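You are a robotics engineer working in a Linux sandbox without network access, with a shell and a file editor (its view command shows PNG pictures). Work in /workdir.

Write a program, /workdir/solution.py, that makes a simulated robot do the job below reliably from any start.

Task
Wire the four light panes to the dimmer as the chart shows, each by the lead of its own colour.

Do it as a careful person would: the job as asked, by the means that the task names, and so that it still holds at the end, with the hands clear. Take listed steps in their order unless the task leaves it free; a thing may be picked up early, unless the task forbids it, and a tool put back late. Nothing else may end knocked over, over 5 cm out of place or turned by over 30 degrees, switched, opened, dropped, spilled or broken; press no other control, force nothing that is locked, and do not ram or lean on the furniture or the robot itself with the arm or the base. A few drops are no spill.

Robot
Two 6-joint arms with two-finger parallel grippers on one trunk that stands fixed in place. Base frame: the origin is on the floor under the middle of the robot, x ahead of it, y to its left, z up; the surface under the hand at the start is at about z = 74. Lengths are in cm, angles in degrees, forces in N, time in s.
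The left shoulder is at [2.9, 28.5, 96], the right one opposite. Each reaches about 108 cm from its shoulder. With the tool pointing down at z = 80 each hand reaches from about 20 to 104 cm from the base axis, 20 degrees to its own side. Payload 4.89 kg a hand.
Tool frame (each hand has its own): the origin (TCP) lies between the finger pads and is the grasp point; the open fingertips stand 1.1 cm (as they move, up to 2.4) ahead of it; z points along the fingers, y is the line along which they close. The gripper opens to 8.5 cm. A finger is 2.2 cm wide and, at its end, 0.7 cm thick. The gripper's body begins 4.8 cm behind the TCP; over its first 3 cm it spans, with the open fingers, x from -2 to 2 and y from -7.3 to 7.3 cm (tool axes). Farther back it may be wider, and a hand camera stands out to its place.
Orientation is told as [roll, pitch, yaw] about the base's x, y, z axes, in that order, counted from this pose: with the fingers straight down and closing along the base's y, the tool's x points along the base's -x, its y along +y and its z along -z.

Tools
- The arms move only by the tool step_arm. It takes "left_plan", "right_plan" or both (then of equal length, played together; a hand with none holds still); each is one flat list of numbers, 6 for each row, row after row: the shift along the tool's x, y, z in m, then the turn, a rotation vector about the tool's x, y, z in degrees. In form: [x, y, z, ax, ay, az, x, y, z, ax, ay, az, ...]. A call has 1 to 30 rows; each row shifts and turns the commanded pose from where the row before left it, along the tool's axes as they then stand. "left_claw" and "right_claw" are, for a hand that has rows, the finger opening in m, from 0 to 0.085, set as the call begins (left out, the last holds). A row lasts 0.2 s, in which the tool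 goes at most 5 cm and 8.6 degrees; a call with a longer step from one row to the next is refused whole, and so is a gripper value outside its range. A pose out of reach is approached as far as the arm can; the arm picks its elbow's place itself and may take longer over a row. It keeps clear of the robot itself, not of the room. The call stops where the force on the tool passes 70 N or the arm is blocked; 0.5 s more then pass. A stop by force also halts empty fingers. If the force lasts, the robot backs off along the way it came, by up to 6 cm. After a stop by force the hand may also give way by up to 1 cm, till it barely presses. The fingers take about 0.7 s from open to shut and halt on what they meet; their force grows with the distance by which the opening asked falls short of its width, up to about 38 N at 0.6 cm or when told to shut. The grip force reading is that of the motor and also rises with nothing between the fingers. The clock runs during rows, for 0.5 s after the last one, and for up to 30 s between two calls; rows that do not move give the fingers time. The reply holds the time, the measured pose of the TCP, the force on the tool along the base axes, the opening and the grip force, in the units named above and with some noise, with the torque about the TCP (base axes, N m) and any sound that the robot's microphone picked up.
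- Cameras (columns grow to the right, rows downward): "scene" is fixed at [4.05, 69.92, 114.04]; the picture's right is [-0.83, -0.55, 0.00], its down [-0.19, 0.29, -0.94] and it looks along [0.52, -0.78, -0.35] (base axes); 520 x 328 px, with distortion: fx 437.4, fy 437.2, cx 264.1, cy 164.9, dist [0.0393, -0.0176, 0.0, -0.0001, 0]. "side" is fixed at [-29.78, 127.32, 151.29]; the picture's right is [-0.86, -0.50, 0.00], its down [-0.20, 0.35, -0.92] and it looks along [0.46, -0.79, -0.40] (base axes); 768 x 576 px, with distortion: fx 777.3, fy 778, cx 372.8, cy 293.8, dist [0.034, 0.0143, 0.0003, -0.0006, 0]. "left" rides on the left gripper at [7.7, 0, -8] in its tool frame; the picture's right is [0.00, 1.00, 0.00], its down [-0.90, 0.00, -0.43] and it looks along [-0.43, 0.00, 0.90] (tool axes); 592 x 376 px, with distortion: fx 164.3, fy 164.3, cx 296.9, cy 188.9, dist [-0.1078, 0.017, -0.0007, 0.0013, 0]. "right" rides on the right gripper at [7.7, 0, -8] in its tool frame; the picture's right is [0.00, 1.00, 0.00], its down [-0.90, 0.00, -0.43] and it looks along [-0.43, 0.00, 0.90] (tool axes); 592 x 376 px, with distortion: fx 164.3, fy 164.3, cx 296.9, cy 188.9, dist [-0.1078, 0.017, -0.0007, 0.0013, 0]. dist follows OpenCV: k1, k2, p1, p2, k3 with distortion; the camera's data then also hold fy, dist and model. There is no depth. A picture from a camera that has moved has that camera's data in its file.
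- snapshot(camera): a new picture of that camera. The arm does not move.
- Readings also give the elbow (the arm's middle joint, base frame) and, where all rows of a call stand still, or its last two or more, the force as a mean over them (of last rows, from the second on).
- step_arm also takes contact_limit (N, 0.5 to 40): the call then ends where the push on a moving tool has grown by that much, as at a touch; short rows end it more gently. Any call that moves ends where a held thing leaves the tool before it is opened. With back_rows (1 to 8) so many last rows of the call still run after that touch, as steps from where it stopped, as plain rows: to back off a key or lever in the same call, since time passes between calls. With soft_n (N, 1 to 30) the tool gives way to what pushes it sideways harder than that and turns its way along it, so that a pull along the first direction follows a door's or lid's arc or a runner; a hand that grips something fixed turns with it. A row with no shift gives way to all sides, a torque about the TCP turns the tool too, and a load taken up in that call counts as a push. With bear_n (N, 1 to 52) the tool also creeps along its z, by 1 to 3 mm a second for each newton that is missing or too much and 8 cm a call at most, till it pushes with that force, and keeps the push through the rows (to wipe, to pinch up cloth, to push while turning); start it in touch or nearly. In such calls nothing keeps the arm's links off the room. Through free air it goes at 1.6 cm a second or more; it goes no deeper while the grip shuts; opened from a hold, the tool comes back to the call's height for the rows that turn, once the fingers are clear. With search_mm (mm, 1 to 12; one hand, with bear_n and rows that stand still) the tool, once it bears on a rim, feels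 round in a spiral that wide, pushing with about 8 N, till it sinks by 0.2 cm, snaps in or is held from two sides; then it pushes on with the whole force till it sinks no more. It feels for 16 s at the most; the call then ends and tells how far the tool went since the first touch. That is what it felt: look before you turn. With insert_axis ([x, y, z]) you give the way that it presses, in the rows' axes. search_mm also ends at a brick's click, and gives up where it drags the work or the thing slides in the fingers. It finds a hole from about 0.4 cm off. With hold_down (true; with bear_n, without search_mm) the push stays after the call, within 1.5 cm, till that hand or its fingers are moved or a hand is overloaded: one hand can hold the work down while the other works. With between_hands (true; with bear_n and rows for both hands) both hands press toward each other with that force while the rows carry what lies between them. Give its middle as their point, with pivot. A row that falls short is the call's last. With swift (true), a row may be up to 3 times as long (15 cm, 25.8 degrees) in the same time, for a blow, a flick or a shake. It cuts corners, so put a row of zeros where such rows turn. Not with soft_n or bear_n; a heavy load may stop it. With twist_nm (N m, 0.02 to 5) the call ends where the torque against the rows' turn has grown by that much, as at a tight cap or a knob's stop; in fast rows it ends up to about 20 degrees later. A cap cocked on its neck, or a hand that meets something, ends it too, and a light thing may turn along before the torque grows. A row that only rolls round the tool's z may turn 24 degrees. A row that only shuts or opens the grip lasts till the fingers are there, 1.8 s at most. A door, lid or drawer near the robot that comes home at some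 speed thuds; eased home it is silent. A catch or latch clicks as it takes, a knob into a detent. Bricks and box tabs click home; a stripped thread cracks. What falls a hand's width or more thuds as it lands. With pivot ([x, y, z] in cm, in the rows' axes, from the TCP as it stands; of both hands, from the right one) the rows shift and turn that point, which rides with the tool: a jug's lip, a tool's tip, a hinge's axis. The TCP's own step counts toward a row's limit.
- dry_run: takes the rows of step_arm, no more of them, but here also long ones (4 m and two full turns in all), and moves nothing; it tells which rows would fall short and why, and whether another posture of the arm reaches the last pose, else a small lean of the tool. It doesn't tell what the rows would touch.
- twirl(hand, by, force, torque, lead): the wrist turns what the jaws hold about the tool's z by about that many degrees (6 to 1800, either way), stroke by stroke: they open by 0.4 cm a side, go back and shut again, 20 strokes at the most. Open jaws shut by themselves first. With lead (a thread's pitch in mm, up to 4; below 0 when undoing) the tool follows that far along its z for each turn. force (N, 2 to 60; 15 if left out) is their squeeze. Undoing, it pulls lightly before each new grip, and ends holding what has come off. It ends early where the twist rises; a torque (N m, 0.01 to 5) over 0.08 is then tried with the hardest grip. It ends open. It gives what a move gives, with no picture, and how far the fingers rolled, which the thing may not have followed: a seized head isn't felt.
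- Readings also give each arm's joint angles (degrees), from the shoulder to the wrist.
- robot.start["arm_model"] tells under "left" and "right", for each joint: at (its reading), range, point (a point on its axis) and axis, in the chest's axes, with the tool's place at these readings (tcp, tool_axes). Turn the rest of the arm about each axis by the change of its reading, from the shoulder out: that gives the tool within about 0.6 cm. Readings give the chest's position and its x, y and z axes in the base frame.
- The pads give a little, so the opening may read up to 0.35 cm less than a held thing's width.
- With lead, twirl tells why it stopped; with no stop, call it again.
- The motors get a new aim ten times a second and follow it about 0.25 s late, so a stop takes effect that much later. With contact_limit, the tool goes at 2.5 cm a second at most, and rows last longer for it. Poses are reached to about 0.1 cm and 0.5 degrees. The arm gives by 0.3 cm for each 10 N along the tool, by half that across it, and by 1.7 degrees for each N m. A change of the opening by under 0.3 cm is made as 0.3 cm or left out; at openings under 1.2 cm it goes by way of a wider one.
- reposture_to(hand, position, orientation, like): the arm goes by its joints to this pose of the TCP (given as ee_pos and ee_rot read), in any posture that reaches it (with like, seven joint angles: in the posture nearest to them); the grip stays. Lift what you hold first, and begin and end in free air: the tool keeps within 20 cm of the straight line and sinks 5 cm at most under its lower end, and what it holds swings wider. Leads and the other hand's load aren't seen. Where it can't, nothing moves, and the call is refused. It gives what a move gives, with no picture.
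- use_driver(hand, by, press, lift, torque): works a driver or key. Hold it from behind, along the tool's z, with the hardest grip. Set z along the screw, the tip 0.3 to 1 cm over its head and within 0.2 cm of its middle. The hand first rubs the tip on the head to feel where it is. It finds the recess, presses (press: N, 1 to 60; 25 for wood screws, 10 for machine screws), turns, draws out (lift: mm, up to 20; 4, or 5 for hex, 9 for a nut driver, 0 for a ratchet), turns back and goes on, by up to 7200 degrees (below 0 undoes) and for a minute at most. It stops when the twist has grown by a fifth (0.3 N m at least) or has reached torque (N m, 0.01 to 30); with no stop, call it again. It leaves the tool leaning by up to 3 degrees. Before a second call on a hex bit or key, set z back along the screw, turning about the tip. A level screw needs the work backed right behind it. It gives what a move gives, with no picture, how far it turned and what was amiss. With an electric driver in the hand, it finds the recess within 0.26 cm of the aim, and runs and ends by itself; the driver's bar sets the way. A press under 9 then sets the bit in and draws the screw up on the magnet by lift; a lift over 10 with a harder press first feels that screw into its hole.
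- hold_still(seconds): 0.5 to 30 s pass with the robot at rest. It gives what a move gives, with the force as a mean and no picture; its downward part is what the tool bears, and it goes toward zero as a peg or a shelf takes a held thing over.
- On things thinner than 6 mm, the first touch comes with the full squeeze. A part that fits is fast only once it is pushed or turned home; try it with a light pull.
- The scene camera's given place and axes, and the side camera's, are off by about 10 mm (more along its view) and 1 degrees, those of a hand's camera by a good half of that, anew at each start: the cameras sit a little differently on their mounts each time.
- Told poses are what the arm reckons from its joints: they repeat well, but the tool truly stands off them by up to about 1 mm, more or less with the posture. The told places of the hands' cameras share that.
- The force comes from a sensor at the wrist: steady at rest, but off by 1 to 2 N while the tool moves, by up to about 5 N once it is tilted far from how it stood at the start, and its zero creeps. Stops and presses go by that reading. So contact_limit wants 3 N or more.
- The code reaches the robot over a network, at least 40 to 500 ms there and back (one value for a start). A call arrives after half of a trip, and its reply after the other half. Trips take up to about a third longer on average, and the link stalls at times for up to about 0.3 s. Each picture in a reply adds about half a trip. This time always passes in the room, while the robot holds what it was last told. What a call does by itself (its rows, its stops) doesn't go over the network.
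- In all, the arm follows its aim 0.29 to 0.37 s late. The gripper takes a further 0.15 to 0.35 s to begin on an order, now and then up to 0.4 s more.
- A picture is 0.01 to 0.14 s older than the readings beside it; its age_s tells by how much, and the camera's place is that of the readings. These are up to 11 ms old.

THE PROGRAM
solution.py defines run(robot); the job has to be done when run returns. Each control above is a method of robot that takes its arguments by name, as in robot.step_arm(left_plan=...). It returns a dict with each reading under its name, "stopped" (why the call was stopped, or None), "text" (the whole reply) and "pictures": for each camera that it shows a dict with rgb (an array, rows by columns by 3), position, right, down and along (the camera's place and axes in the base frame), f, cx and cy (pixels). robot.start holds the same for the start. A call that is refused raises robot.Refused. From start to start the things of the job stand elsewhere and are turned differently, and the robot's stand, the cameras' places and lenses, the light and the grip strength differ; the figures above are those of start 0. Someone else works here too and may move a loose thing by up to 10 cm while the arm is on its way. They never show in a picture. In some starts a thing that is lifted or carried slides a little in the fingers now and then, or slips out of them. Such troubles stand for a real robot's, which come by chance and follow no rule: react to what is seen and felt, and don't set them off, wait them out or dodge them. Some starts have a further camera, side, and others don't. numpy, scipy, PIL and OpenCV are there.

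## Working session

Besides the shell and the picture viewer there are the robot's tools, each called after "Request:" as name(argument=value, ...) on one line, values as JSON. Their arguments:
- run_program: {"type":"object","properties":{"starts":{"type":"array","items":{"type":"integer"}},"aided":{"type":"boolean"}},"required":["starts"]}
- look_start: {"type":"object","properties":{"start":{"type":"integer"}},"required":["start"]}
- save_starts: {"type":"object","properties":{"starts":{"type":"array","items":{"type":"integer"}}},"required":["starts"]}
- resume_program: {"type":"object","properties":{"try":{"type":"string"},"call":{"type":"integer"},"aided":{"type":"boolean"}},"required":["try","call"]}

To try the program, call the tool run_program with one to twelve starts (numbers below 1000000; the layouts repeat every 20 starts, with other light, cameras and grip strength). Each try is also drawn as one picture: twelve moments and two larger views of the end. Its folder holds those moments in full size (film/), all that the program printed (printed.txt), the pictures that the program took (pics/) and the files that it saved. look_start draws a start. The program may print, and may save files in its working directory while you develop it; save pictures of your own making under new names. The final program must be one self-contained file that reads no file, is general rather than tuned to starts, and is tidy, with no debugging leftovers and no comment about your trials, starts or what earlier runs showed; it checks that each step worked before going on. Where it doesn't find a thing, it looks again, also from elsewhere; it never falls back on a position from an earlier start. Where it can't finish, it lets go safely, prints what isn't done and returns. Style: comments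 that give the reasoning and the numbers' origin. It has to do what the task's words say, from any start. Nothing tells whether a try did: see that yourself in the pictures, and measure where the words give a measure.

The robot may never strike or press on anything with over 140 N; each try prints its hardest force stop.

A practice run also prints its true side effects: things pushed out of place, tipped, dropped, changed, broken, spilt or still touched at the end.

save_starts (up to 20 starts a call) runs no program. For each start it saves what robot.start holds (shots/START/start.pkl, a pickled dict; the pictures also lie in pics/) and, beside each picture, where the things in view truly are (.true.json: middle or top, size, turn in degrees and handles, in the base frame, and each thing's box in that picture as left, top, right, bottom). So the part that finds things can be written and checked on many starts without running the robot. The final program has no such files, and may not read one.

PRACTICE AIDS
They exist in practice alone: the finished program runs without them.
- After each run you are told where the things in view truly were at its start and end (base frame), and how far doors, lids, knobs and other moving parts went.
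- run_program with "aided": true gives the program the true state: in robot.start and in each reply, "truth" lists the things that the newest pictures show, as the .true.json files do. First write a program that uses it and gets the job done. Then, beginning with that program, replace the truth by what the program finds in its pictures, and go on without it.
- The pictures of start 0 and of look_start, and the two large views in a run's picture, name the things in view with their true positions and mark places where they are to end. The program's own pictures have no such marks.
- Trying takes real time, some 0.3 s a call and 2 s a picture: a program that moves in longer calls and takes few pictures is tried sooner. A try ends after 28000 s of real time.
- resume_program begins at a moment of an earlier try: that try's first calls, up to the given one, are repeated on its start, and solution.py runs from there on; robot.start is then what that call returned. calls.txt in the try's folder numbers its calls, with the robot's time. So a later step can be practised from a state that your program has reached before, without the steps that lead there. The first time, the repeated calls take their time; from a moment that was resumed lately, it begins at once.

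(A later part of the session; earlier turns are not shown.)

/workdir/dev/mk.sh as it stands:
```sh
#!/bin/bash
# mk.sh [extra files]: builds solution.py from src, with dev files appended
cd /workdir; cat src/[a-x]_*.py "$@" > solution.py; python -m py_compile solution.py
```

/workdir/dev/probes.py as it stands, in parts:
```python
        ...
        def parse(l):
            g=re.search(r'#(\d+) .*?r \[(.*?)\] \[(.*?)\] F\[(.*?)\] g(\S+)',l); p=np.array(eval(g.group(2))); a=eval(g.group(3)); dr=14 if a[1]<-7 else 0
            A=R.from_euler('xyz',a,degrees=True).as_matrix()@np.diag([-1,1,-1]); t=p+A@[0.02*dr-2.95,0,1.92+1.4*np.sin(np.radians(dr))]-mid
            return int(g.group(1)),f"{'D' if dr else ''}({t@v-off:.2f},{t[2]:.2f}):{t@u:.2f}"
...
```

Request:
run_program(starts=[303,304,307,309,311,312,315,316,322,328,340,354])

```text
start 303: the program ran to its end; ended at 1029 s after 463 calls; force stops 0; side effects: none; picture: runs/056_start303/film.png
truly, at the start (base frame, cm): green lead middle [41.9, -18.9, 74.2]; green plug middle [40.2, -4.4, 74.5], turned 143.0 degrees; green plug middle [45.0, -4.6, 74.5], turned 2.0 degrees; amber lead middle [38.5, 22.4, 74.3]; amber plug middle [31.2, 9.6, 74.5], turned 151.0 degrees; amber plug middle [36.2, 8.2, 74.5], turned 162.0 degrees; red lead middle [46.1, 24.7, 74.2]; red plug middle [43.2, 10.6, 74.5], turned 3.0 degrees; red plug middle [47.9, 10.2, 74.5], turned 2.0 degrees; blue lead middle [31.6, -25.6, 74.2]; blue plug middle [31.0, -11.1, 74.5], turned 144.0 degrees; blue plug middle [35.8, -11.7, 74.5], turned -4.0 degrees; red and blue screen middle [58.2, -24.3, 83.9], turned -88.0 degrees; green and amber screen middle [57.7, 23.8, 83.9], turned -96.0 degrees; wiring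 chart middle [80.2, -4.8, 91.3], turned -102.0 degrees; dimmer middle [58.5, -0.4, 77.3], turned -92.0 degrees
truly, at the end (base frame, cm): green lead middle [40.2, 15.4, 75.7]; green plug middle [52.5, 29.4, 78.2], turned 69.0 degrees; green plug middle [52.8, 2.1, 78.2], turned -83.0 degrees; amber lead middle [43.5, 6.4, 75.9]; amber plug middle [51.5, 19.3, 78.2], turned -98.0 degrees; amber plug middle [52.6, -7.1, 78.2], turned -92.0 degrees; red lead middle [40.2, -6.0, 75.6]; red plug middle [52.4, -19.4, 78.2], turned -114.0 degrees; red plug middle [53.0, 6.7, 78.2], turned 93.0 degrees; blue lead middle [40.2, -16.2, 75.8]; blue plug middle [52.7, -2.5, 78.2], turned 86.0 degrees; blue plug middle [52.6, -29.6, 78.2], turned -78.0 degrees
All four panes are wired as the chart shows.
calls 463 real 892

start 304: the program ran to its end; ended at 1451 s after 659 calls; force stops 0; side effects: none; picture: runs/056_start304/film.png
truly, at the start (base frame, cm): green lead middle [41.4, -29.3, 74.3]; green plug middle [42.1, -14.8, 74.5], turned -11.0 degrees; green plug middle [46.8, -15.7, 74.5], turned -7.0 degrees; amber lead middle [39.4, 14.3, 74.2]; amber plug middle [29.8, 3.5, 74.5], turned -6.0 degrees; amber plug middle [33.7, 0.8, 74.5], turned -16.0 degrees; red lead middle [44.8, 19.6, 74.3]; red plug middle [40.0, 5.9, 74.6], turned -25.0 degrees; red plug middle [44.7, 5.0, 74.5], turned -7.0 degrees; blue lead middle [39.2, -31.8, 74.4]; blue plug middle [33.0, -18.5, 74.5], turned 38.0 degrees; blue plug middle [37.7, -17.5, 74.6], turned 10.0 degrees; green and amber screen middle [57.7, 23.7, 83.9], turned -84.0 degrees; brass thumb nut middle [60.5, 40.0, 74.7], turned 90.0 degrees; brass thumb nut middle [55.0, 43.0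, 74.7], turned 90.0 degrees; brass thumb nut middle [60.5, 46.0, 74.7], turned 90.0 degrees
truly, at the end (base frame, cm): green lead middle [43.3, 9.8, 76.0]; green plug middle [51.4, 28.1, 78.2], turned -81.0 degrees; green plug middle [54.7, 2.7, 78.2], turned -79.0 degrees; amber lead middle [42.4, 4.9, 76.3]; amber plug middle [55.1, -6.4, 78.2], turned -90.0 degrees; amber plug middle [52.5, 18.0, 78.2], turned -89.0 degrees; red lead middle [45.5, -5.2, 76.6]; red plug middle [54.5, 7.3, 78.2], turned 95.0 degrees; red plug middle [52.7, -17.2, 78.2], turned -103.0 degrees; blue lead middle [45.2, -10.8, 77.3]; blue plug middle [50.4, -27.1, 78.2], turned -105.0 degrees; blue plug middle [55.0, -1.8, 78.2], turned -95.0 degrees
#184 carry: a cord holds the hand back
#237 carry: a cord holds the hand back
#510 take: something is in the way of the fingers
All four panes are wired as the chart shows.
calls 659 real 1345

start 307: the program ran to its end; ended at 1189 s after 549 calls; force stops 0; side effects: none; picture: runs/056_start307/film.png
truly, at the start (base frame, cm): green lead middle [35.0, -25.3, 74.3]; green plug middle [39.4, -11.8, 74.5], turned 160.0 degrees; green plug middle [43.9, -13.5, 74.5], turned 145.0 degrees; amber lead middle [25.5, 28.4, 74.2]; amber plug middle [28.0, 14.0, 74.5], turned -161.0 degrees; amber plug middle [32.5, 15.7, 74.5], turned -161.0 degrees; red lead middle [52.7, 18.1, 74.2]; red plug middle [46.5, 5.0, 74.5], turned -2.0 degrees; red plug middle [51.1, 3.7, 74.5], turned -12.0 degrees; blue lead middle [33.3, -18.5, 74.2]; blue plug middle [30.8, -3.6, 74.5], turned 175.0 degrees; blue plug middle [35.5, -4.7, 74.5], turned 0.0 degrees; green and amber screen middle [57.0, 22.9, 84.0], turned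 -79.0 degrees; red and blue screen middle [53.1, -23.7, 83.9], turned -91.0 degrees; brass thumb nut middle [60.5, 40.0, 74.7], turned 90.0 degrees; brass thumb nut middle [55.0, 43.0, 74.7], turned 90.0 degrees
truly, at the end (base frame, cm): green lead middle [39.3, 13.1, 75.7]; green plug middle [50.6, 26.9, 78.2], turned 97.0 degrees; green plug middle [53.8, 1.8, 78.2], turned -85.0 degrees; amber lead middle [39.7, 4.5, 75.9]; amber plug middle [53.0, -7.4, 78.2], turned -98.0 degrees; amber plug middle [52.4, 16.9, 78.2], turned -82.0 degrees; red lead middle [38.7, -5.2, 75.6]; red plug middle [47.4, -18.5, 78.2], turned 93.0 degrees; red plug middle [54.1, 6.4, 78.2], turned 85.0 degrees; blue lead middle [39.3, -13.5, 76.3]; blue plug middle [53.4, -2.8, 78.2], turned 84.0 degrees; blue plug middle [47.3, -28.7, 78.2], turned 85.0 degrees
#79 carry: a cord holds the hand back
All four panes are wired as the chart shows.
calls 549 real 974

start 309: the program ran to its end; ended at 1284 s after 568 calls; force stops 0; side effects: none; picture: runs/056_start309/film.png
truly, at the start (base frame, cm): green lead middle [45.4, -21.9, 74.2]; green plug middle [42.7, -7.5, 74.5], turned 146.0 degrees; green plug middle [47.5, -7.4, 74.5], turned 5.0 degrees; amber lead middle [28.0, 23.8, 74.3]; amber plug middle [28.0, 8.6, 74.5], turned 12.0 degrees; amber plug middle [31.0, 10.7, 74.5], turned -172.0 degrees; red lead middle [34.6, 17.3, 74.2]; red plug middle [38.8, 3.4, 74.5], turned 28.0 degrees; red plug middle [43.1, 5.4, 74.5], turned 32.0 degrees; blue lead middle [23.1, -15.2, 72.9]; blue plug middle [26.9, -1.2, 74.5], turned -28.0 degrees; blue plug middle [31.1, -3.7, 74.5], turned -27.0 degrees; red and blue screen middle [56.2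, -23.2, 83.9], turned -83.0 degrees; wiring chart middle [76.7, -6.2, 91.3], turned -98.0 degrees; green and amber screen middle [59.7, 23.3, 83.9], turned -93.0 degrees; dimmer middle [59.7, -0.3, 77.3], turned -91.0 degrees
truly, at the end (base frame, cm): green lead middle [43.5, 10.9, 76.3]; green plug middle [54.3, 28.6, 78.2], turned 81.0 degrees; green plug middle [54.0, 2.0, 78.2], turned -90.0 degrees; amber lead middle [41.2, 5.7, 75.7]; amber plug middle [54.0, -7.2, 78.2], turned -117.0 degrees; amber plug middle [53.8, 18.4, 78.2], turned -96.0 degrees; red lead middle [42.7, -3.3, 77.6]; red plug middle [54.0, 6.6, 78.2], turned -91.0 degrees; red plug middle [49.9, -18.9, 78.2], turned -82.0 degrees; blue lead middle [40.3, -15.7, 75.7]; blue plug middle [54.1, -2.6, 78.2], turned 88.0 degrees; blue plug middle [51.2, -29.0, 78.2], turned -83.0 degrees
#190 take: the fingers shut to 0.0 cm, which is not the plug's width
#424 carry: a cord holds the hand back
#444 carry: a cord holds the hand back
#463 carry: a cord holds the hand back
#482 carry: a cord holds the hand back
All four panes are wired as the chart shows.
calls 568 real 1142

start 311: the program ran to its end; ended at 1181 s after 559 calls; force stops 0; side effects: none; picture: runs/056_start311/film.png
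truly, at the start (base frame, cm): green lead middle [45.2, -20.3, 74.2]; green plug middle [39.6, -6.9, 74.6], turned -115.0 degrees; green plug middle [44.3, -5.7, 74.5], turned 27.0 degrees; amber lead middle [38.1, 22.2, 74.3]; amber plug middle [32.1, 8.6, 74.5], turned 163.0 degrees; amber plug middle [36.6, 8.1, 74.5], turned -10.0 degrees; red lead middle [41.7, 24.8, 74.4]; red plug middle [42.9, 10.6, 74.5], turned 4.0 degrees; red plug middle [48.2, 11.6, 74.5], turned 15.0 degrees; blue lead middle [39.6, -13.1, 74.3]; blue plug middle [29.4, -2.7, 74.5], turned -147.0 degrees; blue plug middle [33.2, 0.0, 74.5], turned -147.0 degrees; green and amber screen middle [59.4, 18.4, 83.9], turned -93.0 degrees; wiring chart middle [78.3, -5.4, 91.3], turned -106.0 degrees; dimmer middle [59.7, -5.1, 77.3], turned -89.0 degrees; red and blue screen middle [55.6, -30.8, 83.9], turned -112.0 degrees
truly, at the end (base frame, cm): green lead middle [46.9, 6.0, 76.4]; green plug middle [53.8, -3.0, 78.2], turned -88.0 degrees; green plug middle [54.0, 23.8, 78.2], turned -91.0 degrees; amber lead middle [41.2, 0.4, 75.8]; amber plug middle [54.2, -12.2, 78.2], turned -90.0 degrees; amber plug middle [53.5, 13.6, 78.2], turned 102.0 degrees; red lead middle [40.9, -9.9, 75.6]; red plug middle [52.1, -23.9, 78.2], turned 70.0 degrees; red plug middle [53.6, 1.6, 78.2], turned 92.0 degrees; blue lead middle [45.8, -14.3, 75.6]; blue plug middle [53.9, -7.6, 78.2], turned -88.0 degrees; blue plug middle [48.4, -33.4, 78.2], turned -111.0 degrees; red and blue screen middle [55.6, -30.8, 83.9], turned -112.0 degrees
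#336 carry: a cord holds the hand back
#351 aim: the plug is covered, or not where it was
All four panes are wired as the chart shows.
calls 559 real 1143

start 312: the program ran to its end; ended at 1063 s after 509 calls; force stops 0; side effects: none; picture: runs/056_start312/film.png
truly, at the start (base frame, cm): green lead middle [48.4, -16.1, 74.2]; green plug middle [43.3, -3.5, 74.5], turned -164.0 degrees; green plug middle [47.6, -1.4, 74.5], turned 27.0 degrees; amber lead middle [32.8, 23.1, 74.2]; amber plug middle [27.7, 9.5, 74.5], turned 2.0 degrees; amber plug middle [32.4, 8.6, 74.5], turned -6.0 degrees; red lead middle [43.3, 29.5, 74.2]; red plug middle [43.6, 14.9, 74.5], turned 25.0 degrees; red plug middle [48.4, 15.8, 74.5], turned 17.0 degrees; blue lead middle [37.0, -18.2, 74.2]; blue plug middle [31.9, -4.6, 74.5], turned 163.0 degrees; blue plug middle [36.6, -3.7, 74.5], turned 15.0 degrees; green and amber screen middle [59.4, 23.9, 83.9], turned -82.0 degrees; red and blue screen middle [56.7, -24.3, 83.9], turned -101.0 degrees; brass thumb nut middle [60.5, 40.0, 74.7], turned 90.0 degrees; dimmer middle [58.0, 0.3, 77.3], turned -96.0 degrees
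truly, at the end (base frame, cm): green lead middle [42.5, 14.4, 75.8]; green plug middle [52.5, 3.2, 78.2], turned 76.0 degrees; green plug middle [53.1, 28.2, 78.2], turned 95.0 degrees; amber lead middle [39.9, 6.7, 76.1]; amber plug middle [51.6, -6.0, 78.2], turned -100.0 degrees; amber plug middle [54.4, 18.1, 78.2], turned 101.0 degrees; red lead middle [40.8, -5.8, 76.1]; red plug middle [52.2, -18.3, 78.2], turned 89.0 degrees; red plug middle [53.0, 7.8, 78.2], turned -96.0 degrees; blue lead middle [41.0, -13.7, 76.2]; blue plug middle [52.0, -1.4, 78.2], turned 82.0 degrees; blue plug middle [50.4, -28.3, 78.2], turned 111.0 degrees
All four panes are wired as the chart shows.
calls 509 real 935

start 315: the program ran to its end; ended at 1021 s after 492 calls; force stops 0; side effects: none; picture: runs/056_start315/film.png
truly, at the start (base frame, cm): green lead middle [42.7, -30.8, 74.2]; green plug middle [43.6, -16.3, 74.5], turned 132.0 degrees; green plug middle [48.2, -17.3, 74.5], turned -9.0 degrees; amber lead middle [40.5, 26.5, 74.3]; amber plug middle [31.6, 13.9, 74.5], turned -28.0 degrees; amber plug middle [34.9, 14.3, 74.5], turned 151.0 degrees; red lead middle [44.2, 20.1, 74.3]; red plug middle [41.2, 4.2, 74.5], turned 172.0 degrees; red plug middle [45.9, 7.8, 74.5], turned 168.0 degrees; blue lead middle [30.5, -27.3, 74.2]; blue plug middle [30.8, -12.8, 74.5], turned 140.0 degrees; blue plug middle [35.5, -13.7, 74.5], turned -7.0 degrees; red and blue screen middle [57.3, -23.1, 83.9], turned -91.0 degrees; green and amber screen middle [55.3, 24.9, 83.9], turned -79.0 degrees; wiring chart middle [77.4, -10.8, 91.3], turned -77.0 degrees; dimmer middle [58.6, 0.2, 77.3], turned -90.0 degrees
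truly, at the end (base frame, cm): green lead middle [38.5, 14.7, 75.8]; green plug middle [48.8, 28.8, 78.2], turned -70.0 degrees; green plug middle [53.0, 2.6, 78.2], turned -90.0 degrees; amber lead middle [45.8, 5.5, 76.8]; amber plug middle [52.8, -6.6, 78.2], turned -91.0 degrees; amber plug middle [50.7, 18.8, 78.2], turned -77.0 degrees; red lead middle [39.7, -4.0, 75.5]; red plug middle [51.6, -17.9, 78.2], turned -97.0 degrees; red plug middle [53.0, 7.2, 78.2], turned 91.0 degrees; blue lead middle [39.8, -14.8, 75.5]; blue plug middle [53.0, -2.0, 78.2], turned 86.0 degrees; blue plug middle [51.4, -28.1, 78.2], turned -88.0 degrees
All four panes are wired as the chart shows.
calls 492 real 908

start 316: the program ran to its end; ended at 1111 s after 542 calls; force stops 0; side effects: none; picture: runs/056_start316/film.png
truly, at the start (base frame, cm): green lead middle [51.4, -23.3, 74.2]; green plug middle [45.7, -10.9, 74.5], turned -168.0 degrees; green plug middle [49.8, -8.4, 74.5], turned 32.0 degrees; amber lead middle [47.0, 32.6, 74.2]; amber plug middle [47.7, 18.1, 74.5], turned 25.0 degrees; amber plug middle [52.4, 19.1, 74.5], turned 17.0 degrees; red lead middle [55.6, 13.5, 74.2]; red plug middle [49.1, 0.5, 74.5], turned 128.0 degrees; red plug middle [53.7, -0.9, 74.5], turned -8.0 degrees; blue lead middle [34.8, -21.6, 74.2]; blue plug middle [33.4, -7.1, 74.5], turned 147.0 degrees; blue plug middle [38.2, -7.4, 74.5], turned 0.0 degrees; green and amber screen middle [65.0, 23.8, 83.9], turned -86.0 degrees; red and blue screen middle [60.7, -22.0, 83.9], turned -80.0 degrees; brass thumb nut middle [65.5, 40.0, 74.7], turned 90.0 degrees; brass thumb nut middle [60.0, 43.0, 74.7], turned 90.0 degrees
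truly, at the end (base frame, cm): green lead middle [45.6, 17.0, 75.8]; green plug middle [58.9, 28.5, 78.2], turned -79.0 degrees; green plug middle [57.5, 3.1, 78.2], turned -83.0 degrees; amber lead middle [47.9, 6.1, 77.0]; amber plug middle [59.8, 18.3, 78.2], turned -87.0 degrees; amber plug middle [57.9, -6.1, 78.2], turned -88.0 degrees; red lead middle [44.6, -8.1, 75.6]; red plug middle [54.2, -18.0, 78.2], turned 106.0 degrees; red plug middle [57.4, 7.7, 78.2], turned 97.0 degrees; blue lead middle [44.9, -14.6, 76.1]; blue plug middle [57.8, -1.5, 78.2], turned 89.0 degrees; blue plug middle [56.0, -28.0, 78.2], turned -76.0 degrees
#76 take: the fingers shut to 0.88 cm, which is not the plug's width
#245 aim: the plug cannot be taken squarely after all
All four panes are wired as the chart shows.
calls 542 real 973

start 322: the program ran to its end; ended at 1293 s after 577 calls; force stops 0; side effects: none; picture: runs/056_start322/film.png
truly, at the start (base frame, cm): green lead middle [43.0, -26.3, 74.3]; green plug middle [46.3, -12.2, 74.5], turned 158.0 degrees; green plug middle [50.7, -13.9, 74.5], turned 156.0 degrees; amber lead middle [37.0, 20.1, 74.3]; amber plug middle [28.5, 8.0, 74.5], turned 155.0 degrees; amber plug middle [33.2, 6.2, 74.5], turned 159.0 degrees; red lead middle [42.8, 15.1, 74.2]; red plug middle [40.5, 0.7, 74.5], turned 4.0 degrees; red plug middle [45.3, 0.7, 74.5], turned 10.0 degrees; blue lead middle [39.9, -23.7, 74.3]; blue plug middle [29.9, -13.0, 74.5], turned 34.0 degrees; blue plug middle [34.0, -10.4, 74.5], turned 34.0 degrees; red and blue screen middle [61.0, -24.0, 83.9], turned -90.0 degrees; green and amber screen middle [56.0, 24.8, 83.9], turned -100.0 degrees; wiring chart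 middle [77.0, 8.6, 91.3], turned -91.0 degrees; dimmer middle [57.5, 0.6, 77.3], turned -92.0 degrees
truly, at the end (base frame, cm): green lead middle [40.0, 18.4, 76.5]; green plug middle [51.3, 30.8, 78.2], turned 78.0 degrees; green plug middle [51.9, 3.1, 78.2], turned 88.0 degrees; amber lead middle [38.2, 7.5, 75.7]; amber plug middle [51.6, -6.1, 78.2], turned -94.0 degrees; amber plug middle [49.5, 20.7, 78.2], turned -124.0 degrees; red lead middle [41.5, -5.1, 76.2]; red plug middle [55.3, -18.9, 78.2], turned 96.0 degrees; red plug middle [52.0, 7.6, 78.2], turned -92.0 degrees; blue lead middle [45.8, -16.9, 76.8]; blue plug middle [51.8, -1.6, 78.2], turned 89.0 degrees; blue plug middle [55.2, -29.1, 78.2], turned 90.0 degrees
#389 carry: a cord holds the hand back
All four panes are wired as the chart shows.
calls 577 real 1132

start 328: the program ran to its end; ended at 1839 s after 804 calls; force stops 0; side effects: none; picture: runs/056_start328/film.png
truly, at the start (base frame, cm): green lead middle [36.8, -25.4, 74.4]; green plug middle [42.1, -12.0, 74.5], turned 156.0 degrees; green plug middle [45.9, -14.2, 74.6], turned -25.0 degrees; amber lead middle [50.8, 10.0, 74.2]; amber plug middle [41.1, -0.9, 74.5], turned -26.0 degrees; amber plug middle [45.2, -3.4, 74.5], turned -28.0 degrees; red lead middle [41.3, 28.6, 74.2]; red plug middle [40.6, 14.1, 74.5], turned 21.0 degrees; red plug middle [45.4, 14.6, 74.5], turned 13.0 degrees; blue lead middle [35.6, -26.7, 74.3]; blue plug middle [27.0, -14.8, 74.5], turned 117.0 degrees; blue plug middle [31.3, -13.1, 74.5], turned 22.0 degrees; green and amber screen middle [56.6, 24.1, 84.0], turned -77.0 degrees; red and blue screen middle [60.4, -24.5, 83.9], turned -91.0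 degrees; brass thumb nut middle [60.5, 40.0, 74.7], turned 90.0 degrees; brass thumb nut middle [55.0, 43.0, 74.7], turned 90.0 degrees
truly, at the end (base frame, cm): green lead middle [44.9, 9.2, 76.8]; green plug middle [49.8, 27.6, 78.2], turned 98.0 degrees; green plug middle [54.3, 2.6, 78.2], turned -98.0 degrees; amber lead middle [43.6, 9.3, 77.0]; amber plug middle [53.1, -6.5, 78.2], turned 81.0 degrees; amber plug middle [52.2, 17.7, 78.2], turned 107.0 degrees; red lead middle [50.0, -3.2, 76.5]; red plug middle [54.9, 7.2, 78.2], turned 82.0 degrees; red plug middle [55.1, -19.2, 78.2], turned -95.0 degrees; blue lead middle [47.9, -10.7, 76.3]; blue plug middle [53.6, -1.9, 78.2], turned -98.0 degrees; blue plug middle [54.6, -29.3, 78.2], turned 87.0 degrees
#485 push_home: the plug did not latch
#507 take: the fingers shut to 0.16 cm, which is not the plug's width
#573 push_home: the plug did not latch
#656 take: the fingers did not get down to the plug
All four panes are wired as the chart shows.
calls 804 real 1865

start 340: the program ran to its end; ended at 1348 s after 562 calls; force stops 0; side effects: none; picture: runs/056_start340/film.png
truly, at the start (base frame, cm): green lead middle [50.3, -19.3, 74.3]; green plug middle [45.2, -5.6, 74.5], turned -157.0 degrees; green plug middle [50.0, -4.9, 74.5], turned -173.0 degrees; amber lead middle [41.4, 29.2, 74.2]; amber plug middle [34.2, 16.6, 74.5], turned -8.0 degrees; amber plug middle [38.7, 14.9, 74.5], turned -16.0 degrees; red lead middle [43.6, 16.9, 74.2]; red plug middle [41.2, 2.5, 74.5], turned 38.0 degrees; red plug middle [45.4, 4.8, 74.5], turned 40.0 degrees; blue lead middle [44.3, -23.5, 74.3]; blue plug middle [35.6, -11.8, 74.5], turned 27.0 degrees; blue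 plug middle [40.0, -9.7, 74.5], turned 25.0 degrees; red and blue screen middle [64.3, -23.9, 83.9], turned -85.0 degrees; green and amber screen middle [65.6, 23.7, 83.9], turned -90.0 degrees; dimmer middle [64.1, -0.5, 77.3], turned -91.0 degrees; wiring chart middle [84.9, 5.3, 91.3], turned -87.0 degrees
truly, at the end (base frame, cm): green lead middle [49.1, 11.7, 76.0]; green plug middle [59.9, 28.7, 78.2], turned 88.0 degrees; green plug middle [58.5, 1.9, 78.2], turned 87.0 degrees; amber lead middle [46.4, 6.3, 75.9]; amber plug middle [58.4, -7.3, 78.2], turned -92.0 degrees; amber plug middle [59.9, 18.6, 78.2], turned -94.0 degrees; red lead middle [49.9, -7.3, 76.1]; red plug middle [58.6, 6.5, 78.2], turned 92.0 degrees; red plug middle [58.1, -19.2, 78.2], turned 98.0 degrees; blue lead middle [52.3, -11.5, 77.1]; blue plug middle [58.4, -2.7, 78.2], turned -91.0 degrees; blue plug middle [59.0, -29.4, 78.2], turned 94.0 degrees
#328 find_hole: the plug slipped out
All four panes are wired as the chart shows.
calls 562 real 1214

start 354: the program ran to its end; ended at 1389 s after 595 calls; force stops 0; side effects: none; picture: runs/056_start354/film.png
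truly, at the start (base frame, cm): green lead middle [50.9, -23.6, 74.2]; green plug middle [42.8, -11.5, 74.5], turned 71.0 degrees; green plug middle [47.2, -9.5, 74.5], turned 27.0 degrees; amber lead middle [38.3, 15.4, 74.2]; amber plug middle [35.7, 1.1, 74.5], turned 12.0 degrees; amber plug middle [40.5, 1.0, 74.5], turned 4.0 degrees; red lead middle [50.5, 15.6, 74.2]; red plug middle [50.1, 1.1, 74.5], turned 27.0 degrees; red plug middle [54.9, 1.7, 74.5], turned 14.0 degrees; blue lead middle [34.0, -28.9, 74.2]; blue plug middle [32.8, -14.4, 74.5], turned 147.0 degrees; blue plug middle [37.6, -14.8, 74.5], turned -1.0 degrees; green and amber screen middle [65.3, 23.9, 83.9], turned -88.0 degrees; brass thumb nut middle [65.5, 40.0, 74.7], turned 90.0 degrees; brass thumb nut middle [60.0, 43.0, 74.7], turned 90.0 degrees; red and blue screen middle [60.3, -23.2, 84.0], turned -86.0 degrees
truly, at the end (base frame, cm): green lead middle [52.3, 11.6, 76.7]; green plug middle [59.3, 28.7, 78.2], turned -86.0 degrees; green plug middle [58.8, 1.9, 78.2], turned 94.0 degrees; amber lead middle [49.0, 6.7, 75.6]; amber plug middle [59.4, -7.2, 78.2], turned 94.0 degrees; amber plug middle [59.9, 18.5, 78.2], turned -166.0 degrees; red lead middle [43.8, -4.6, 75.5]; red plug middle [54.2, -18.3, 78.2], turned 140.0 degrees; red plug middle [58.5, 6.5, 78.2], turned 95.0 degrees; blue lead middle [44.4, -15.1, 75.9]; blue plug middle [59.1, -2.6, 78.2], turned 94.0 degrees; blue plug middle [54.9, -28.5, 78.2], turned 74.0 degrees
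All four panes are wired as the chart shows.
calls 595 real 1183
```

```bash
cd /workdir && dev/mk.sh && wc solution.py && python3 -c "import ast;ast.parse(open('solution.py').read())" && grep -n -i -E "dbg|pickle|open\(|trial|debug" solution.py | head; md5sum solution.py
```

```text
 1733 13086 99760 solution.py
80fb6fe87906c1c8fa0f039cd967785f  solution.py
```

```bash
cd /workdir && sed -n 1,420p solution.py
```

```text
"""Wire four light panes to a dimmer with two arms.

The hand cameras find the socket rings and are calibrated on them; the chart
gives the order of the colours. Each plug is then picked off the table and
pushed into its socket by one hand while the other hand holds the box down.
Lengths are in cm, angles in degrees and forces in N, all in the base frame
unless said otherwise.
"""
import collections
import contextlib
import functools
import itertools

import cv2
import numpy as np
from scipy.optimize import least_squares
from scipy.spatial.transform import Rotation

HANDS = ("left", "right")
UP = np.array([0.0, 0.0, 1.0])

# The things of the job, measured on their pictures and by touch.
TABLE_Z = 74.0
SOCKET_HEIGHT = 4.27            # every socket's middle above the table
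BOX_HEIGHT, BOX_DEPTH = 6.6, 9.0    # the dimmer, and the foot of a screen
FRAME_HEIGHT, FRAME_FROM, FRAME_THICKNESS = 19.8, 5.6, 1.4      # a screen's frame: its top; its front behind the foot's
DIMMER_WIDTH, SCREEN_WIDTH = 19.6, 21.6
DIMMER_PITCH, SCREEN_PITCH = 4.6, 10.2      # from one socket to the next
PLUG_RADIUS, BODY_LENGTH, PIN_LENGTH, RELIEF_LENGTH = 0.55, 2.6, 1.4, 1.0

# Hue (degrees in the chroma plane, the table counting as white) and usual chroma of the four colours.
COLOURS = {"red": (28.0, 0.30), "amber": (60.0, 0.28), "green": (167.0, 0.20), "blue": (-105.0, 0.30)}


def unit(degrees):
    """The level unit vector with this heading."""
    return np.array([np.cos(np.radians(degrees)), np.sin(np.radians(degrees)), 0.0])


def wrap(degrees):
    return (degrees + 180.0) % 360.0 - 180.0


def attitude(roll, pitch, yaw):
    """The tool's axes (columns) for an orientation as the robot tells it."""
    return Rotation.from_euler("xyz", [roll, pitch, yaw], degrees=True).as_matrix() @ np.diag([-1.0, 1.0, -1.0])


# ---------------------------------------------------------------- pictures

class Camera:
    """What is learnt about a hand camera: the error of its told mount (shift and turn in its own
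    axes), and the colour in which it sees the bare table."""

    def __init__(self):
        self.mount = np.zeros(6)
        self.white = None


class View:
    """One picture of a hand camera."""

    FREE_ROWS = 200     # the gripper fills the picture from about here down

    def __init__(self, picture, camera):
        self.picture, self.camera = picture, camera
        self.axes = np.array([picture["right"], picture["down"], picture["along"]], float)
        self.told_place = np.array(picture["position"], float)
        self.rgb = np.asarray(picture["rgb"], np.float32)
        self._features = {}
        if camera.white is None:
            camera.white = self.table_colour()

    @property
    def place(self):
        return self.told_place + self.camera.mount[:3] @ self.axes

    def project(self, points):
        """Pixels (column, row) of points; those behind or far beside the lens get -1000."""
        mount = self.camera.mount
        turn = Rotation.from_rotvec(mount[3:], degrees=True).as_matrix()
        q = ((points - self.told_place) @ self.axes.T - mount[:3]) @ turn
        depth = np.maximum(q[..., 2], 0.5)
        x, y = q[..., 0] / depth, q[..., 1] / depth
        k1, k2, p1, p2, k3 = self.picture["dist"]
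        r2 = x * x + y * y
        gain = 1 + r2 * (k1 + r2 * (k2 + r2 * k3))
        column = self.picture["f"] * (x * gain + 2 * p1 * x * y + p2 * (r2 + 2 * x * x)) + self.picture["cx"]
        row = self.picture["fy"] * (y * gain + p1 * (r2 + 2 * y * y) + 2 * p2 * x * y) + self.picture["cy"]
        return np.where(((q[..., 2] > 0.5) & (r2 < 7))[..., None], np.stack([column, row], -1), -1000.0)

    def shows(self, pixels, rows=FREE_ROWS):
        return ((pixels[..., 0] > 1) & (pixels[..., 0] < self.rgb.shape[1] - 2)
                & (pixels[..., 1] > 1) & (pixels[..., 1] < rows))

    @staticmethod
    def sample(image, pixels):
        """The image's values at a two-dimensional array of pixels."""
        return cv2.remap(image, pixels.astype(np.float32), None, cv2.INTER_LINEAR)

    def table_colour(self):
        """Dividing by this cancels the camera's brightness and cast. A camera's first picture is mostly
        bare table, so the median of the lighter half leaves out leads, boxes and shadows."""
        x, y = np.meshgrid(np.arange(26.0, 56.0, 0.7), np.arange(-36.0, 36.0, 0.7))
        pixels = self.project(np.stack([x, y, np.full_like(x, TABLE_Z)], -1))
        seen = self.sample(self.rgb, pixels)[self.shows(pixels)]
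        light = seen.sum(1)
        return np.median(seen[light >= np.median(light)], axis=0)

    def chroma(self):
        """Each pixel's chroma as a complex number whose angle is the hue; shade leaves it unchanged."""
        if "chroma" not in self._features:
            r, g, b = np.moveaxis(self.rgb / self.camera.white, -1, 0)
            total = r + g + b + 0.1     # the 0.1 keeps the grain of black areas from counting as colour
            self._features["chroma"] = ((r - g) + 1.155j * ((r + g) / 2 - b)) / total
        return self._features["chroma"]

    def feature(self, kind):
        """How much each pixel is of this kind ("white" or a colour): about 0 for no, 1 for yes."""
        if kind not in self._features:
            if kind == "white":
                image = (self.rgb / self.camera.white).min(-1)
            else:
                hue, usual = COLOURS[kind]
                chroma = self.chroma() * np.exp(-1j * np.radians(hue))
                # Red and amber are only 32 degrees apart, so their share falls to nothing 22 degrees off.
                strict = 2.5 if kind in ("red", "amber") else 1.0
                image = np.clip((chroma.real - strict * np.maximum(np.abs(chroma.imag) - 0.015, 0)) / usual, 0, 1.2)
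            self._features[kind] = image.astype(np.float32)
        return self._features[kind]


# ---------------------------------------------------------------- the dimmer and the screens

CLEAR_BOX = 0.3     # a box in plain view scores 0.4 to 0.85 in the search, anything else under 0.3


class Box:
    """The dimmer or a screen. `middle` lies on its front between the sockets, `yaw` is the way
    in which plugs go in, and `kinds` are its rings from the robot's left to its right."""

    def __init__(self, kinds, middle, yaw):
        self.kinds, self.middle, self.yaw = kinds, np.array(middle, float), yaw
        self.is_dimmer = len(kinds) == 4
        self.width = DIMMER_WIDTH if self.is_dimmer else SCREEN_WIDTH
        pitch = DIMMER_PITCH if self.is_dimmer else SCREEN_PITCH
        self.offsets = pitch * ((len(kinds) - 1) / 2 - np.arange(len(kinds)))
        self.plugged = {}       # socket index -> colour of the plug in it

    def at(self, behind, left, up=0.0):
        """A point told from the middle of the front."""
        return self.middle + behind * unit(self.yaw) + left * unit(self.yaw + 90) + up * UP

    def socket(self, index):
        return self.at(0.0, self.offsets[index])


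def ring_radii(kind):
    """A ring's inner and outer radius."""
    return (0.55, 0.85) if kind == "white" else (0.55, 1.05)


def ring_image(view, kind):
    """An image in which rings of this kind stand out from the front that they are printed on."""
    if kind == "white":
        return view.feature(kind)
    # The wood is of nearly the hue of red and amber, so a soft measure of likeness is used here.
    hue, usual = COLOURS[kind]
    chroma = view.chroma() * np.exp(-1j * np.radians(hue))
    return ((chroma.real - np.abs(chroma.imag)) / usual).astype(np.float32)


def socket_map(view, kind, plug, xs, ys):
    """For each place (x, y) at the sockets' height: how clearly a socket that faces the robot shows
    there, by its ring or, if `plug` names a colour, by the plug in it."""
    x, y = np.meshgrid(xs, ys, indexing="ij")
    centres = np.stack([x, y, np.full_like(x, TABLE_Z + SOCKET_HEIGHT)], -1)
    # Over a ring's width the projection is as good as linear.
    middle = view.project(centres)
    across = view.project(centres + [0.0, 1.0, 0.0]) - middle
    upward = view.project(centres + UP) - middle
    if plug:
        body = [view.sample(view.feature(plug), view.project(centres - [out, 0.0, 0.0]) + aside * across)
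                for out, aside in itertools.product((0.6, 1.3, 2.0), (-0.3, 0.3))]
        clear = 0.4 * np.sort(body, axis=0)[1]      # 0.4 is a usual ring's contrast
    else:
        image = ring_image(view, kind)
        inner, outer = ring_radii(kind)
        contrasts = []
        for angle in np.radians(np.arange(0, 360, 30)):
            spoke = np.cos(angle) * across + np.sin(angle) * upward
            on, inside, outside = (view.sample(image, middle + radius * spoke)
                                   for radius in ((inner + outer) / 2, 0.3 * inner, outer + 0.4))
            contrasts.append(on - np.maximum(inside, outside))
        clear = np.sort(contrasts, axis=0)[2:6].mean(0)     # a cord may hide a spoke or two
    whole = view.shows(middle + 1.3 * upward, View.FREE_ROWS + 10) & view.shows(middle - 1.3 * upward)
    return np.where(whole, np.maximum(clear, 0), 0).astype(np.float32)


def match_ring(view, kind, centre, yaw, reach, plugged=False):
    """The pixel of the ring within `reach` of `centre`, empty or with a plug in it, or None."""
    step = 0.04
    inner, outer = ring_radii(kind)
    half = int((outer + 0.35) / step)
    down, aside = step * np.mgrid[-half:half + 1, -half:half + 1]
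    shape = (np.hypot(down, aside) > inner) & (np.hypot(down, aside) < outer)
    sight = centre - view.place
    if plugged:
        # The plug's body hides a band of the front. It is dark beside a white ring, and of a piece with a coloured one.
        slant = np.array([-sight[2], sight @ unit(yaw + 90)]) / (sight @ unit(yaw))
        out = np.clip((down * slant[0] + aside * slant[1]) / (slant @ slant), 0, BODY_LENGTH)
        shape[np.hypot(down - out * slant[0], aside - out * slant[1]) < PLUG_RADIUS] = kind != "white"
    pixel = np.linalg.norm(sight) / view.picture["f"]
    template = cv2.GaussianBlur(shape.astype(np.float32), (0, 0), 0.7 * pixel / step)
    n = half + int(reach / step)
    down, aside = step * np.mgrid[-n:n + 1, -n:n + 1]
    pixels = view.project(centre + aside[..., None] * unit(yaw + 90) - down[..., None] * UP)
    fit = cv2.matchTemplate(view.sample(ring_image(view, kind), pixels), template, cv2.TM_CCOEFF_NORMED)
    i, j = np.unravel_index(np.argmax(fit), fit.shape)
    whole = view.shows(pixels[i:i + 2 * half + 1:half, j:j + 2 * half + 1:half], View.FREE_ROWS + 15).all()
    if fit[i, j] < 0.7 or not whole or not (0 < i < len(fit) - 1 and 0 < j < len(fit) - 1):
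        return None
    di, dj = ((a - c) / (2 * (a - 2 * b + c)) for a, b, c in (fit[i - 1:i + 2, j], fit[i, j - 1:j + 2]))
    return view.project(centre + step * ((j + dj + half - n) * unit(yaw + 90) - (i + di + half - n) * UP))


def search_box(view, kinds, known=None, maps=None):
    """The best fitting pose of a box with these rings, as (score, Box). A `known` box is looked for, with its
    plugs, only 13 cm round its last place: nobody moves a thing by more than 10. `maps` keeps the work done."""
    dx, dy = 0.25, 0.12     # the view is less sharp in depth
    xs, ys = np.arange(38.0, 78.0, dx), np.arange(-52.0, 52.0, dy)
    maps = {} if maps is None else maps
    box = Box(kinds, [0, 0, TABLE_Z + SOCKET_HEIGHT], 0.0)
    keys = [(kind, known and known.plugged.get(index)) for index, kind in enumerate(kinds)]
    for key in set(keys) - set(maps):
        # The root evens out strong and faint rings; widening the peaks allows for the camera's error.
        maps[key] = cv2.GaussianBlur(cv2.dilate(np.sqrt(socket_map(view, *key, xs, ys)), np.ones((3, 5))), (0, 0), 1.0)
    allowed = np.hypot(xs[:, None] - known.middle[0], ys[None, :] - known.middle[1]) < 13 if known else 1.0
    best = (0.0, box)
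    for yaw, scale in itertools.product(np.arange(-44, 45, 2.0) + (known.yaw if known else 0.0), (0.94, 1.0, 1.06)):
        shifted = []
        for key, offset in zip(keys, box.offsets):
            x, y, _ = scale * offset * unit(yaw + 90)
            shift = np.float32([[1, 0, -y / dy], [0, 1, -x / dx]])
            shifted.append(cv2.warpAffine(maps[key], shift, (len(ys), len(xs)), flags=cv2.INTER_NEAREST))
        score = (0.7 * np.min(shifted, axis=0) + 0.3 * np.mean(shifted, axis=0)) * allowed
        i, j = np.unravel_index(np.argmax(score), score.shape)
        if score[i, j] > best[0]:
            best = (float(score[i, j]), Box(kinds, [xs[i], ys[j], box.middle[2]], float(yaw)))
    return best


def find_boxes(views):
    """The dimmer and the two screens, whichever colours share a screen; None if one is not seen clearly."""
    maps = [{} for _ in views]

    def clear_fits(orders):
        fits = (search_box(view, kinds, maps=done) for kinds in orders for view, done in zip(views, maps))
        return [(score, box) for score, box in fits if score > CLEAR_BOX]

    # From afar a red ring half passes for amber and a blue one for green; but two screens do not stand in one place.
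    screens = [(score + other_score, box, other) for (score, box), (other_score, other)
               in itertools.combinations(clear_fits(itertools.permutations(COLOURS, 2)), 2)
               if not set(box.kinds) & set(other.kinds) and np.linalg.norm(box.middle - other.middle) > SCREEN_WIDTH / 2]
    dimmers = clear_fits([("white",) * 4])
    if not (dimmers and screens):
        return None
    return [box for fits in (dimmers, screens) for box in max(fits, key=lambda fit: fit[0])[1:]]


def sight_rings(views, boxes, reach):
    """All the rings that these views show near their expected places: (view, box, index, pixel)."""
    sightings = []
    for view, box in itertools.product(views, boxes):
        for index, kind in enumerate(box.kinds):
            to_camera = view.place - box.socket(index)
            distance = np.linalg.norm(to_camera)
            # Rings that are far off or seen at a glancing angle are only a few pixels across.
            if distance < 45 and -to_camera @ unit(box.yaw) > 0.4 * distance:
                pixel = match_ring(view, kind, box.socket(index), box.yaw, reach, index in box.plugged)
                if pixel is not None:
                    sightings.append((view, box, index, pixel))
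    return sightings


def search_rings(views, boxes):
    """The same for cameras that are not calibrated yet. Their error could pass one ring off
    as the next, so each picture is first searched for the box as a whole."""
    sightings = []
    for view, box in itertools.product(views, boxes):
        score, found = search_box(view, box.kinds, box)
        if score > CLEAR_BOX:
            sightings += [(view, box, index, pixel) for _, _, index, pixel in sight_rings([view], [found], 1.2)]
    return sightings


def adjust(sightings, boxes, mounts=(), yaw_doubt=20.0):
    """Fit the boxes' poses, and these camera mounts, to the sightings. Gives the misses in pixels."""
    def place(values):
        for k, box in enumerate(boxes):
            box.middle, box.yaw = values[4 * k:4 * k + 3].copy(), values[4 * k + 3]
        for k, mount in enumerate(mounts):
            mount[:] = values[4 * len(boxes) + 6 * k:][:6]

    def misses():
        return np.array([view.project(box.socket(index)) - pixel for view, box, index, pixel in sightings])

    def residuals(values):
        place(values)
        miss = misses() / scatter
        miss /= (1 + (miss ** 2).sum(1, keepdims=True) / 9) ** 0.25     # outliers count for less
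        return np.concatenate([miss.ravel(), (values - expected) / doubt])

    # An empty ring is matched to about 0.3 pixels, one with a plug in it five times less well.
    scatter = np.array([[1.5 if index in box.plugged else 0.3] for _, box, index, _ in sightings])
    start = np.concatenate([[*box.middle, box.yaw] for box in boxes] + list(mounts))
    expected = np.concatenate([[*box.middle[:2], TABLE_Z + SOCKET_HEIGHT, box.yaw] for box in boxes]
                              + [np.zeros(6)] * len(mounts))
    doubt = np.array([5.0, 5.0, 0.07, yaw_doubt] * len(boxes) + [0.6] * 6 * len(mounts))
    place(least_squares(residuals, start, x_scale=doubt).x)
    return np.linalg.norm(misses(), axis=1)


# ---------------------------------------------------------------- plugs and the chart

# How well things fit a plug's outline: a plug in plain view by over 0.85; one that is partly covered,
# two cords side by side, or a brass nut, by under 0.8.
HALF_PLUG, CLEAR_PLUG, SURE_PLUG = 0.5, 0.8, 0.9


class Plug:
    """A loose plug: the middle of its body, and the heading of its pin."""

    def __init__(self, colour, middle, heading, score):
        self.colour, self.middle, self.heading, self.score = colour, middle, heading, score


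def plug_outline(view, middle, heading, step):
    """A plug's coloured parts as this camera sees them, laid into the level plane through its axis."""
    along, aside = np.meshgrid(np.arange(-3.0, 2.61, step), np.arange(-1.3, 1.31, step), indexing="ij")
    sight = view.place - middle
    slant_along, slant_aside = sight @ unit(heading) / sight[2], sight @ unit(heading + 90) / sight[2]
    outline = np.zeros(along.shape, np.float32)
    rear = -BODY_LENGTH / 2
    for start, end, radius in ((rear, -rear, PLUG_RADIUS), (rear - RELIEF_LENGTH, rear, 0.3), (-9.0, rear, 0.15)):
        # The sight line is within `radius` of the axis between the heights mid - half and mid + half.
        k = 1 + slant_aside ** 2
        mid, half = -aside * slant_aside / k, np.sqrt(np.maximum(radius ** 2 * k - aside ** 2, 0)) / k
        at, spread = along + mid * slant_along, half * abs(slant_along)
        outline[(half > 0) & (at + spread > start) & (at - spread < end)] = 1
    pixel = np.linalg.norm(sight) / view.picture["f"]
    return cv2.GaussianBlur(outline, (0, 0), 0.8 * pixel / step)


def fit_plug(view, colour, middle, headings, reach, step=0.1):
    """The plug that best explains the picture within `reach` of `middle`, with one of these headings."""
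    best = Plug(colour, middle, 0.0, 0.0)
    n = int(round(reach / step))
    for heading in headings:
        outline = plug_outline(view, middle, heading, step)
        along, aside = np.meshgrid(-3.0 + step * np.arange(-n, outline.shape[0] + n),
                                   -1.3 + step * np.arange(-n, outline.shape[1] + n), indexing="ij")
        pixels = view.project(middle + along[..., None] * unit(heading) + aside[..., None] * unit(heading + 90))
        patch = view.sample(view.feature(colour), pixels)
        # The shape has to agree, and there must be about a plug's worth of colour; a cord has a third of it.
        amount = cv2.matchTemplate(patch, outline, cv2.TM_CCORR) / (outline ** 2).sum()
        fit = cv2.matchTemplate(patch, outline, cv2.TM_CCOEFF_NORMED) * np.minimum(amount / 0.45, 1)
        i, j = np.unravel_index(np.argmax(fit), fit.shape)
        if fit[i, j] > best.score:
            place = middle + step * ((i - n) * unit(heading) + (j - n) * unit(heading + 90))
            best = Plug(colour, place, wrap(heading), float(fit[i, j]))
    return best


def hidden_by_boxes(view, points, boxes):
    """Which of these points near the table lie in or behind a box or a seated plug, as the camera sees it."""
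    hidden = np.zeros(points.shape[:-1], bool)
    sight = view.place - points
    sight = sight / sight[..., 2:]
    for box in boxes:
        blocks = [(-0.1, BOX_DEPTH + 25, 0.0, box.width / 2, height) for height in (0.0, 2.0, 4.0, 6.0)]
        blocks += [(-BODY_LENGTH - RELIEF_LENGTH, 0.0, box.offsets[index], 0.8, SOCKET_HEIGHT - PLUG_RADIUS)
                   for index in box.plugged]
        for front, back, left, half_width, height in blocks:
            local = points + height * sight - box.at(0.0, left)
            behind, aside = local @ unit(box.yaw), local @ unit(box.yaw + 90)
            hidden |= (behind > front) & (behind < back) & (np.abs(aside) < half_width)
    return hidden


def find_plugs(view, colour, boxes):
    """All that may be a loose plug of this colour, as far from the camera as a plug is some pixels wide."""
    step = 0.15
    x, y = np.meshgrid(*(np.arange(c - 36, c + 36, step) for c in view.place[:2]), indexing="ij")
    points = np.stack([x, y, np.full_like(x, TABLE_Z + PLUG_RADIUS)], -1)
    pixels = view.project(points)
    usable = view.shows(pixels, View.FREE_ROWS + 15) & ~hidden_by_boxes(view, points, boxes)
    # Blurring by a plug's radius leaves a plug much stronger than a cord.
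    thick = cv2.GaussianBlur(view.sample(view.feature(colour), pixels) * usable, (0, 0), PLUG_RADIUS / step)
    peaks = np.argwhere((thick == cv2.dilate(thick, np.ones((11, 11)))) & (thick > max(0.2, 0.55 * thick.max())))
    plugs = []
    for i, j in sorted(peaks, key=lambda peak: -thick[tuple(peak)])[:8]:
        plug = fit_plug(view, colour, points[i, j], np.arange(0, 360, 12), 0.9)
        plug = fit_plug(view, colour, plug.middle, plug.heading + np.arange(-9, 10, 1.5), 0.25, 0.05)
        if plug.score > 0.4:
            plugs.append(plug)
    return distinct(plugs)


def distinct(plugs):
    """The plugs by falling score, without the weaker of two at one place."""
    kept = []
    for plug in sorted(plugs, key=lambda p: -p.score):
        if all(np.linalg.norm(plug.middle - other.middle) > 1.3 for other in kept):
            kept.append(plug)
    return kept


def loose_plugs(views, colour, boxes):
    """The plugs of this colour that lie on the table, the clearest first. A cord that hangs near a camera
```

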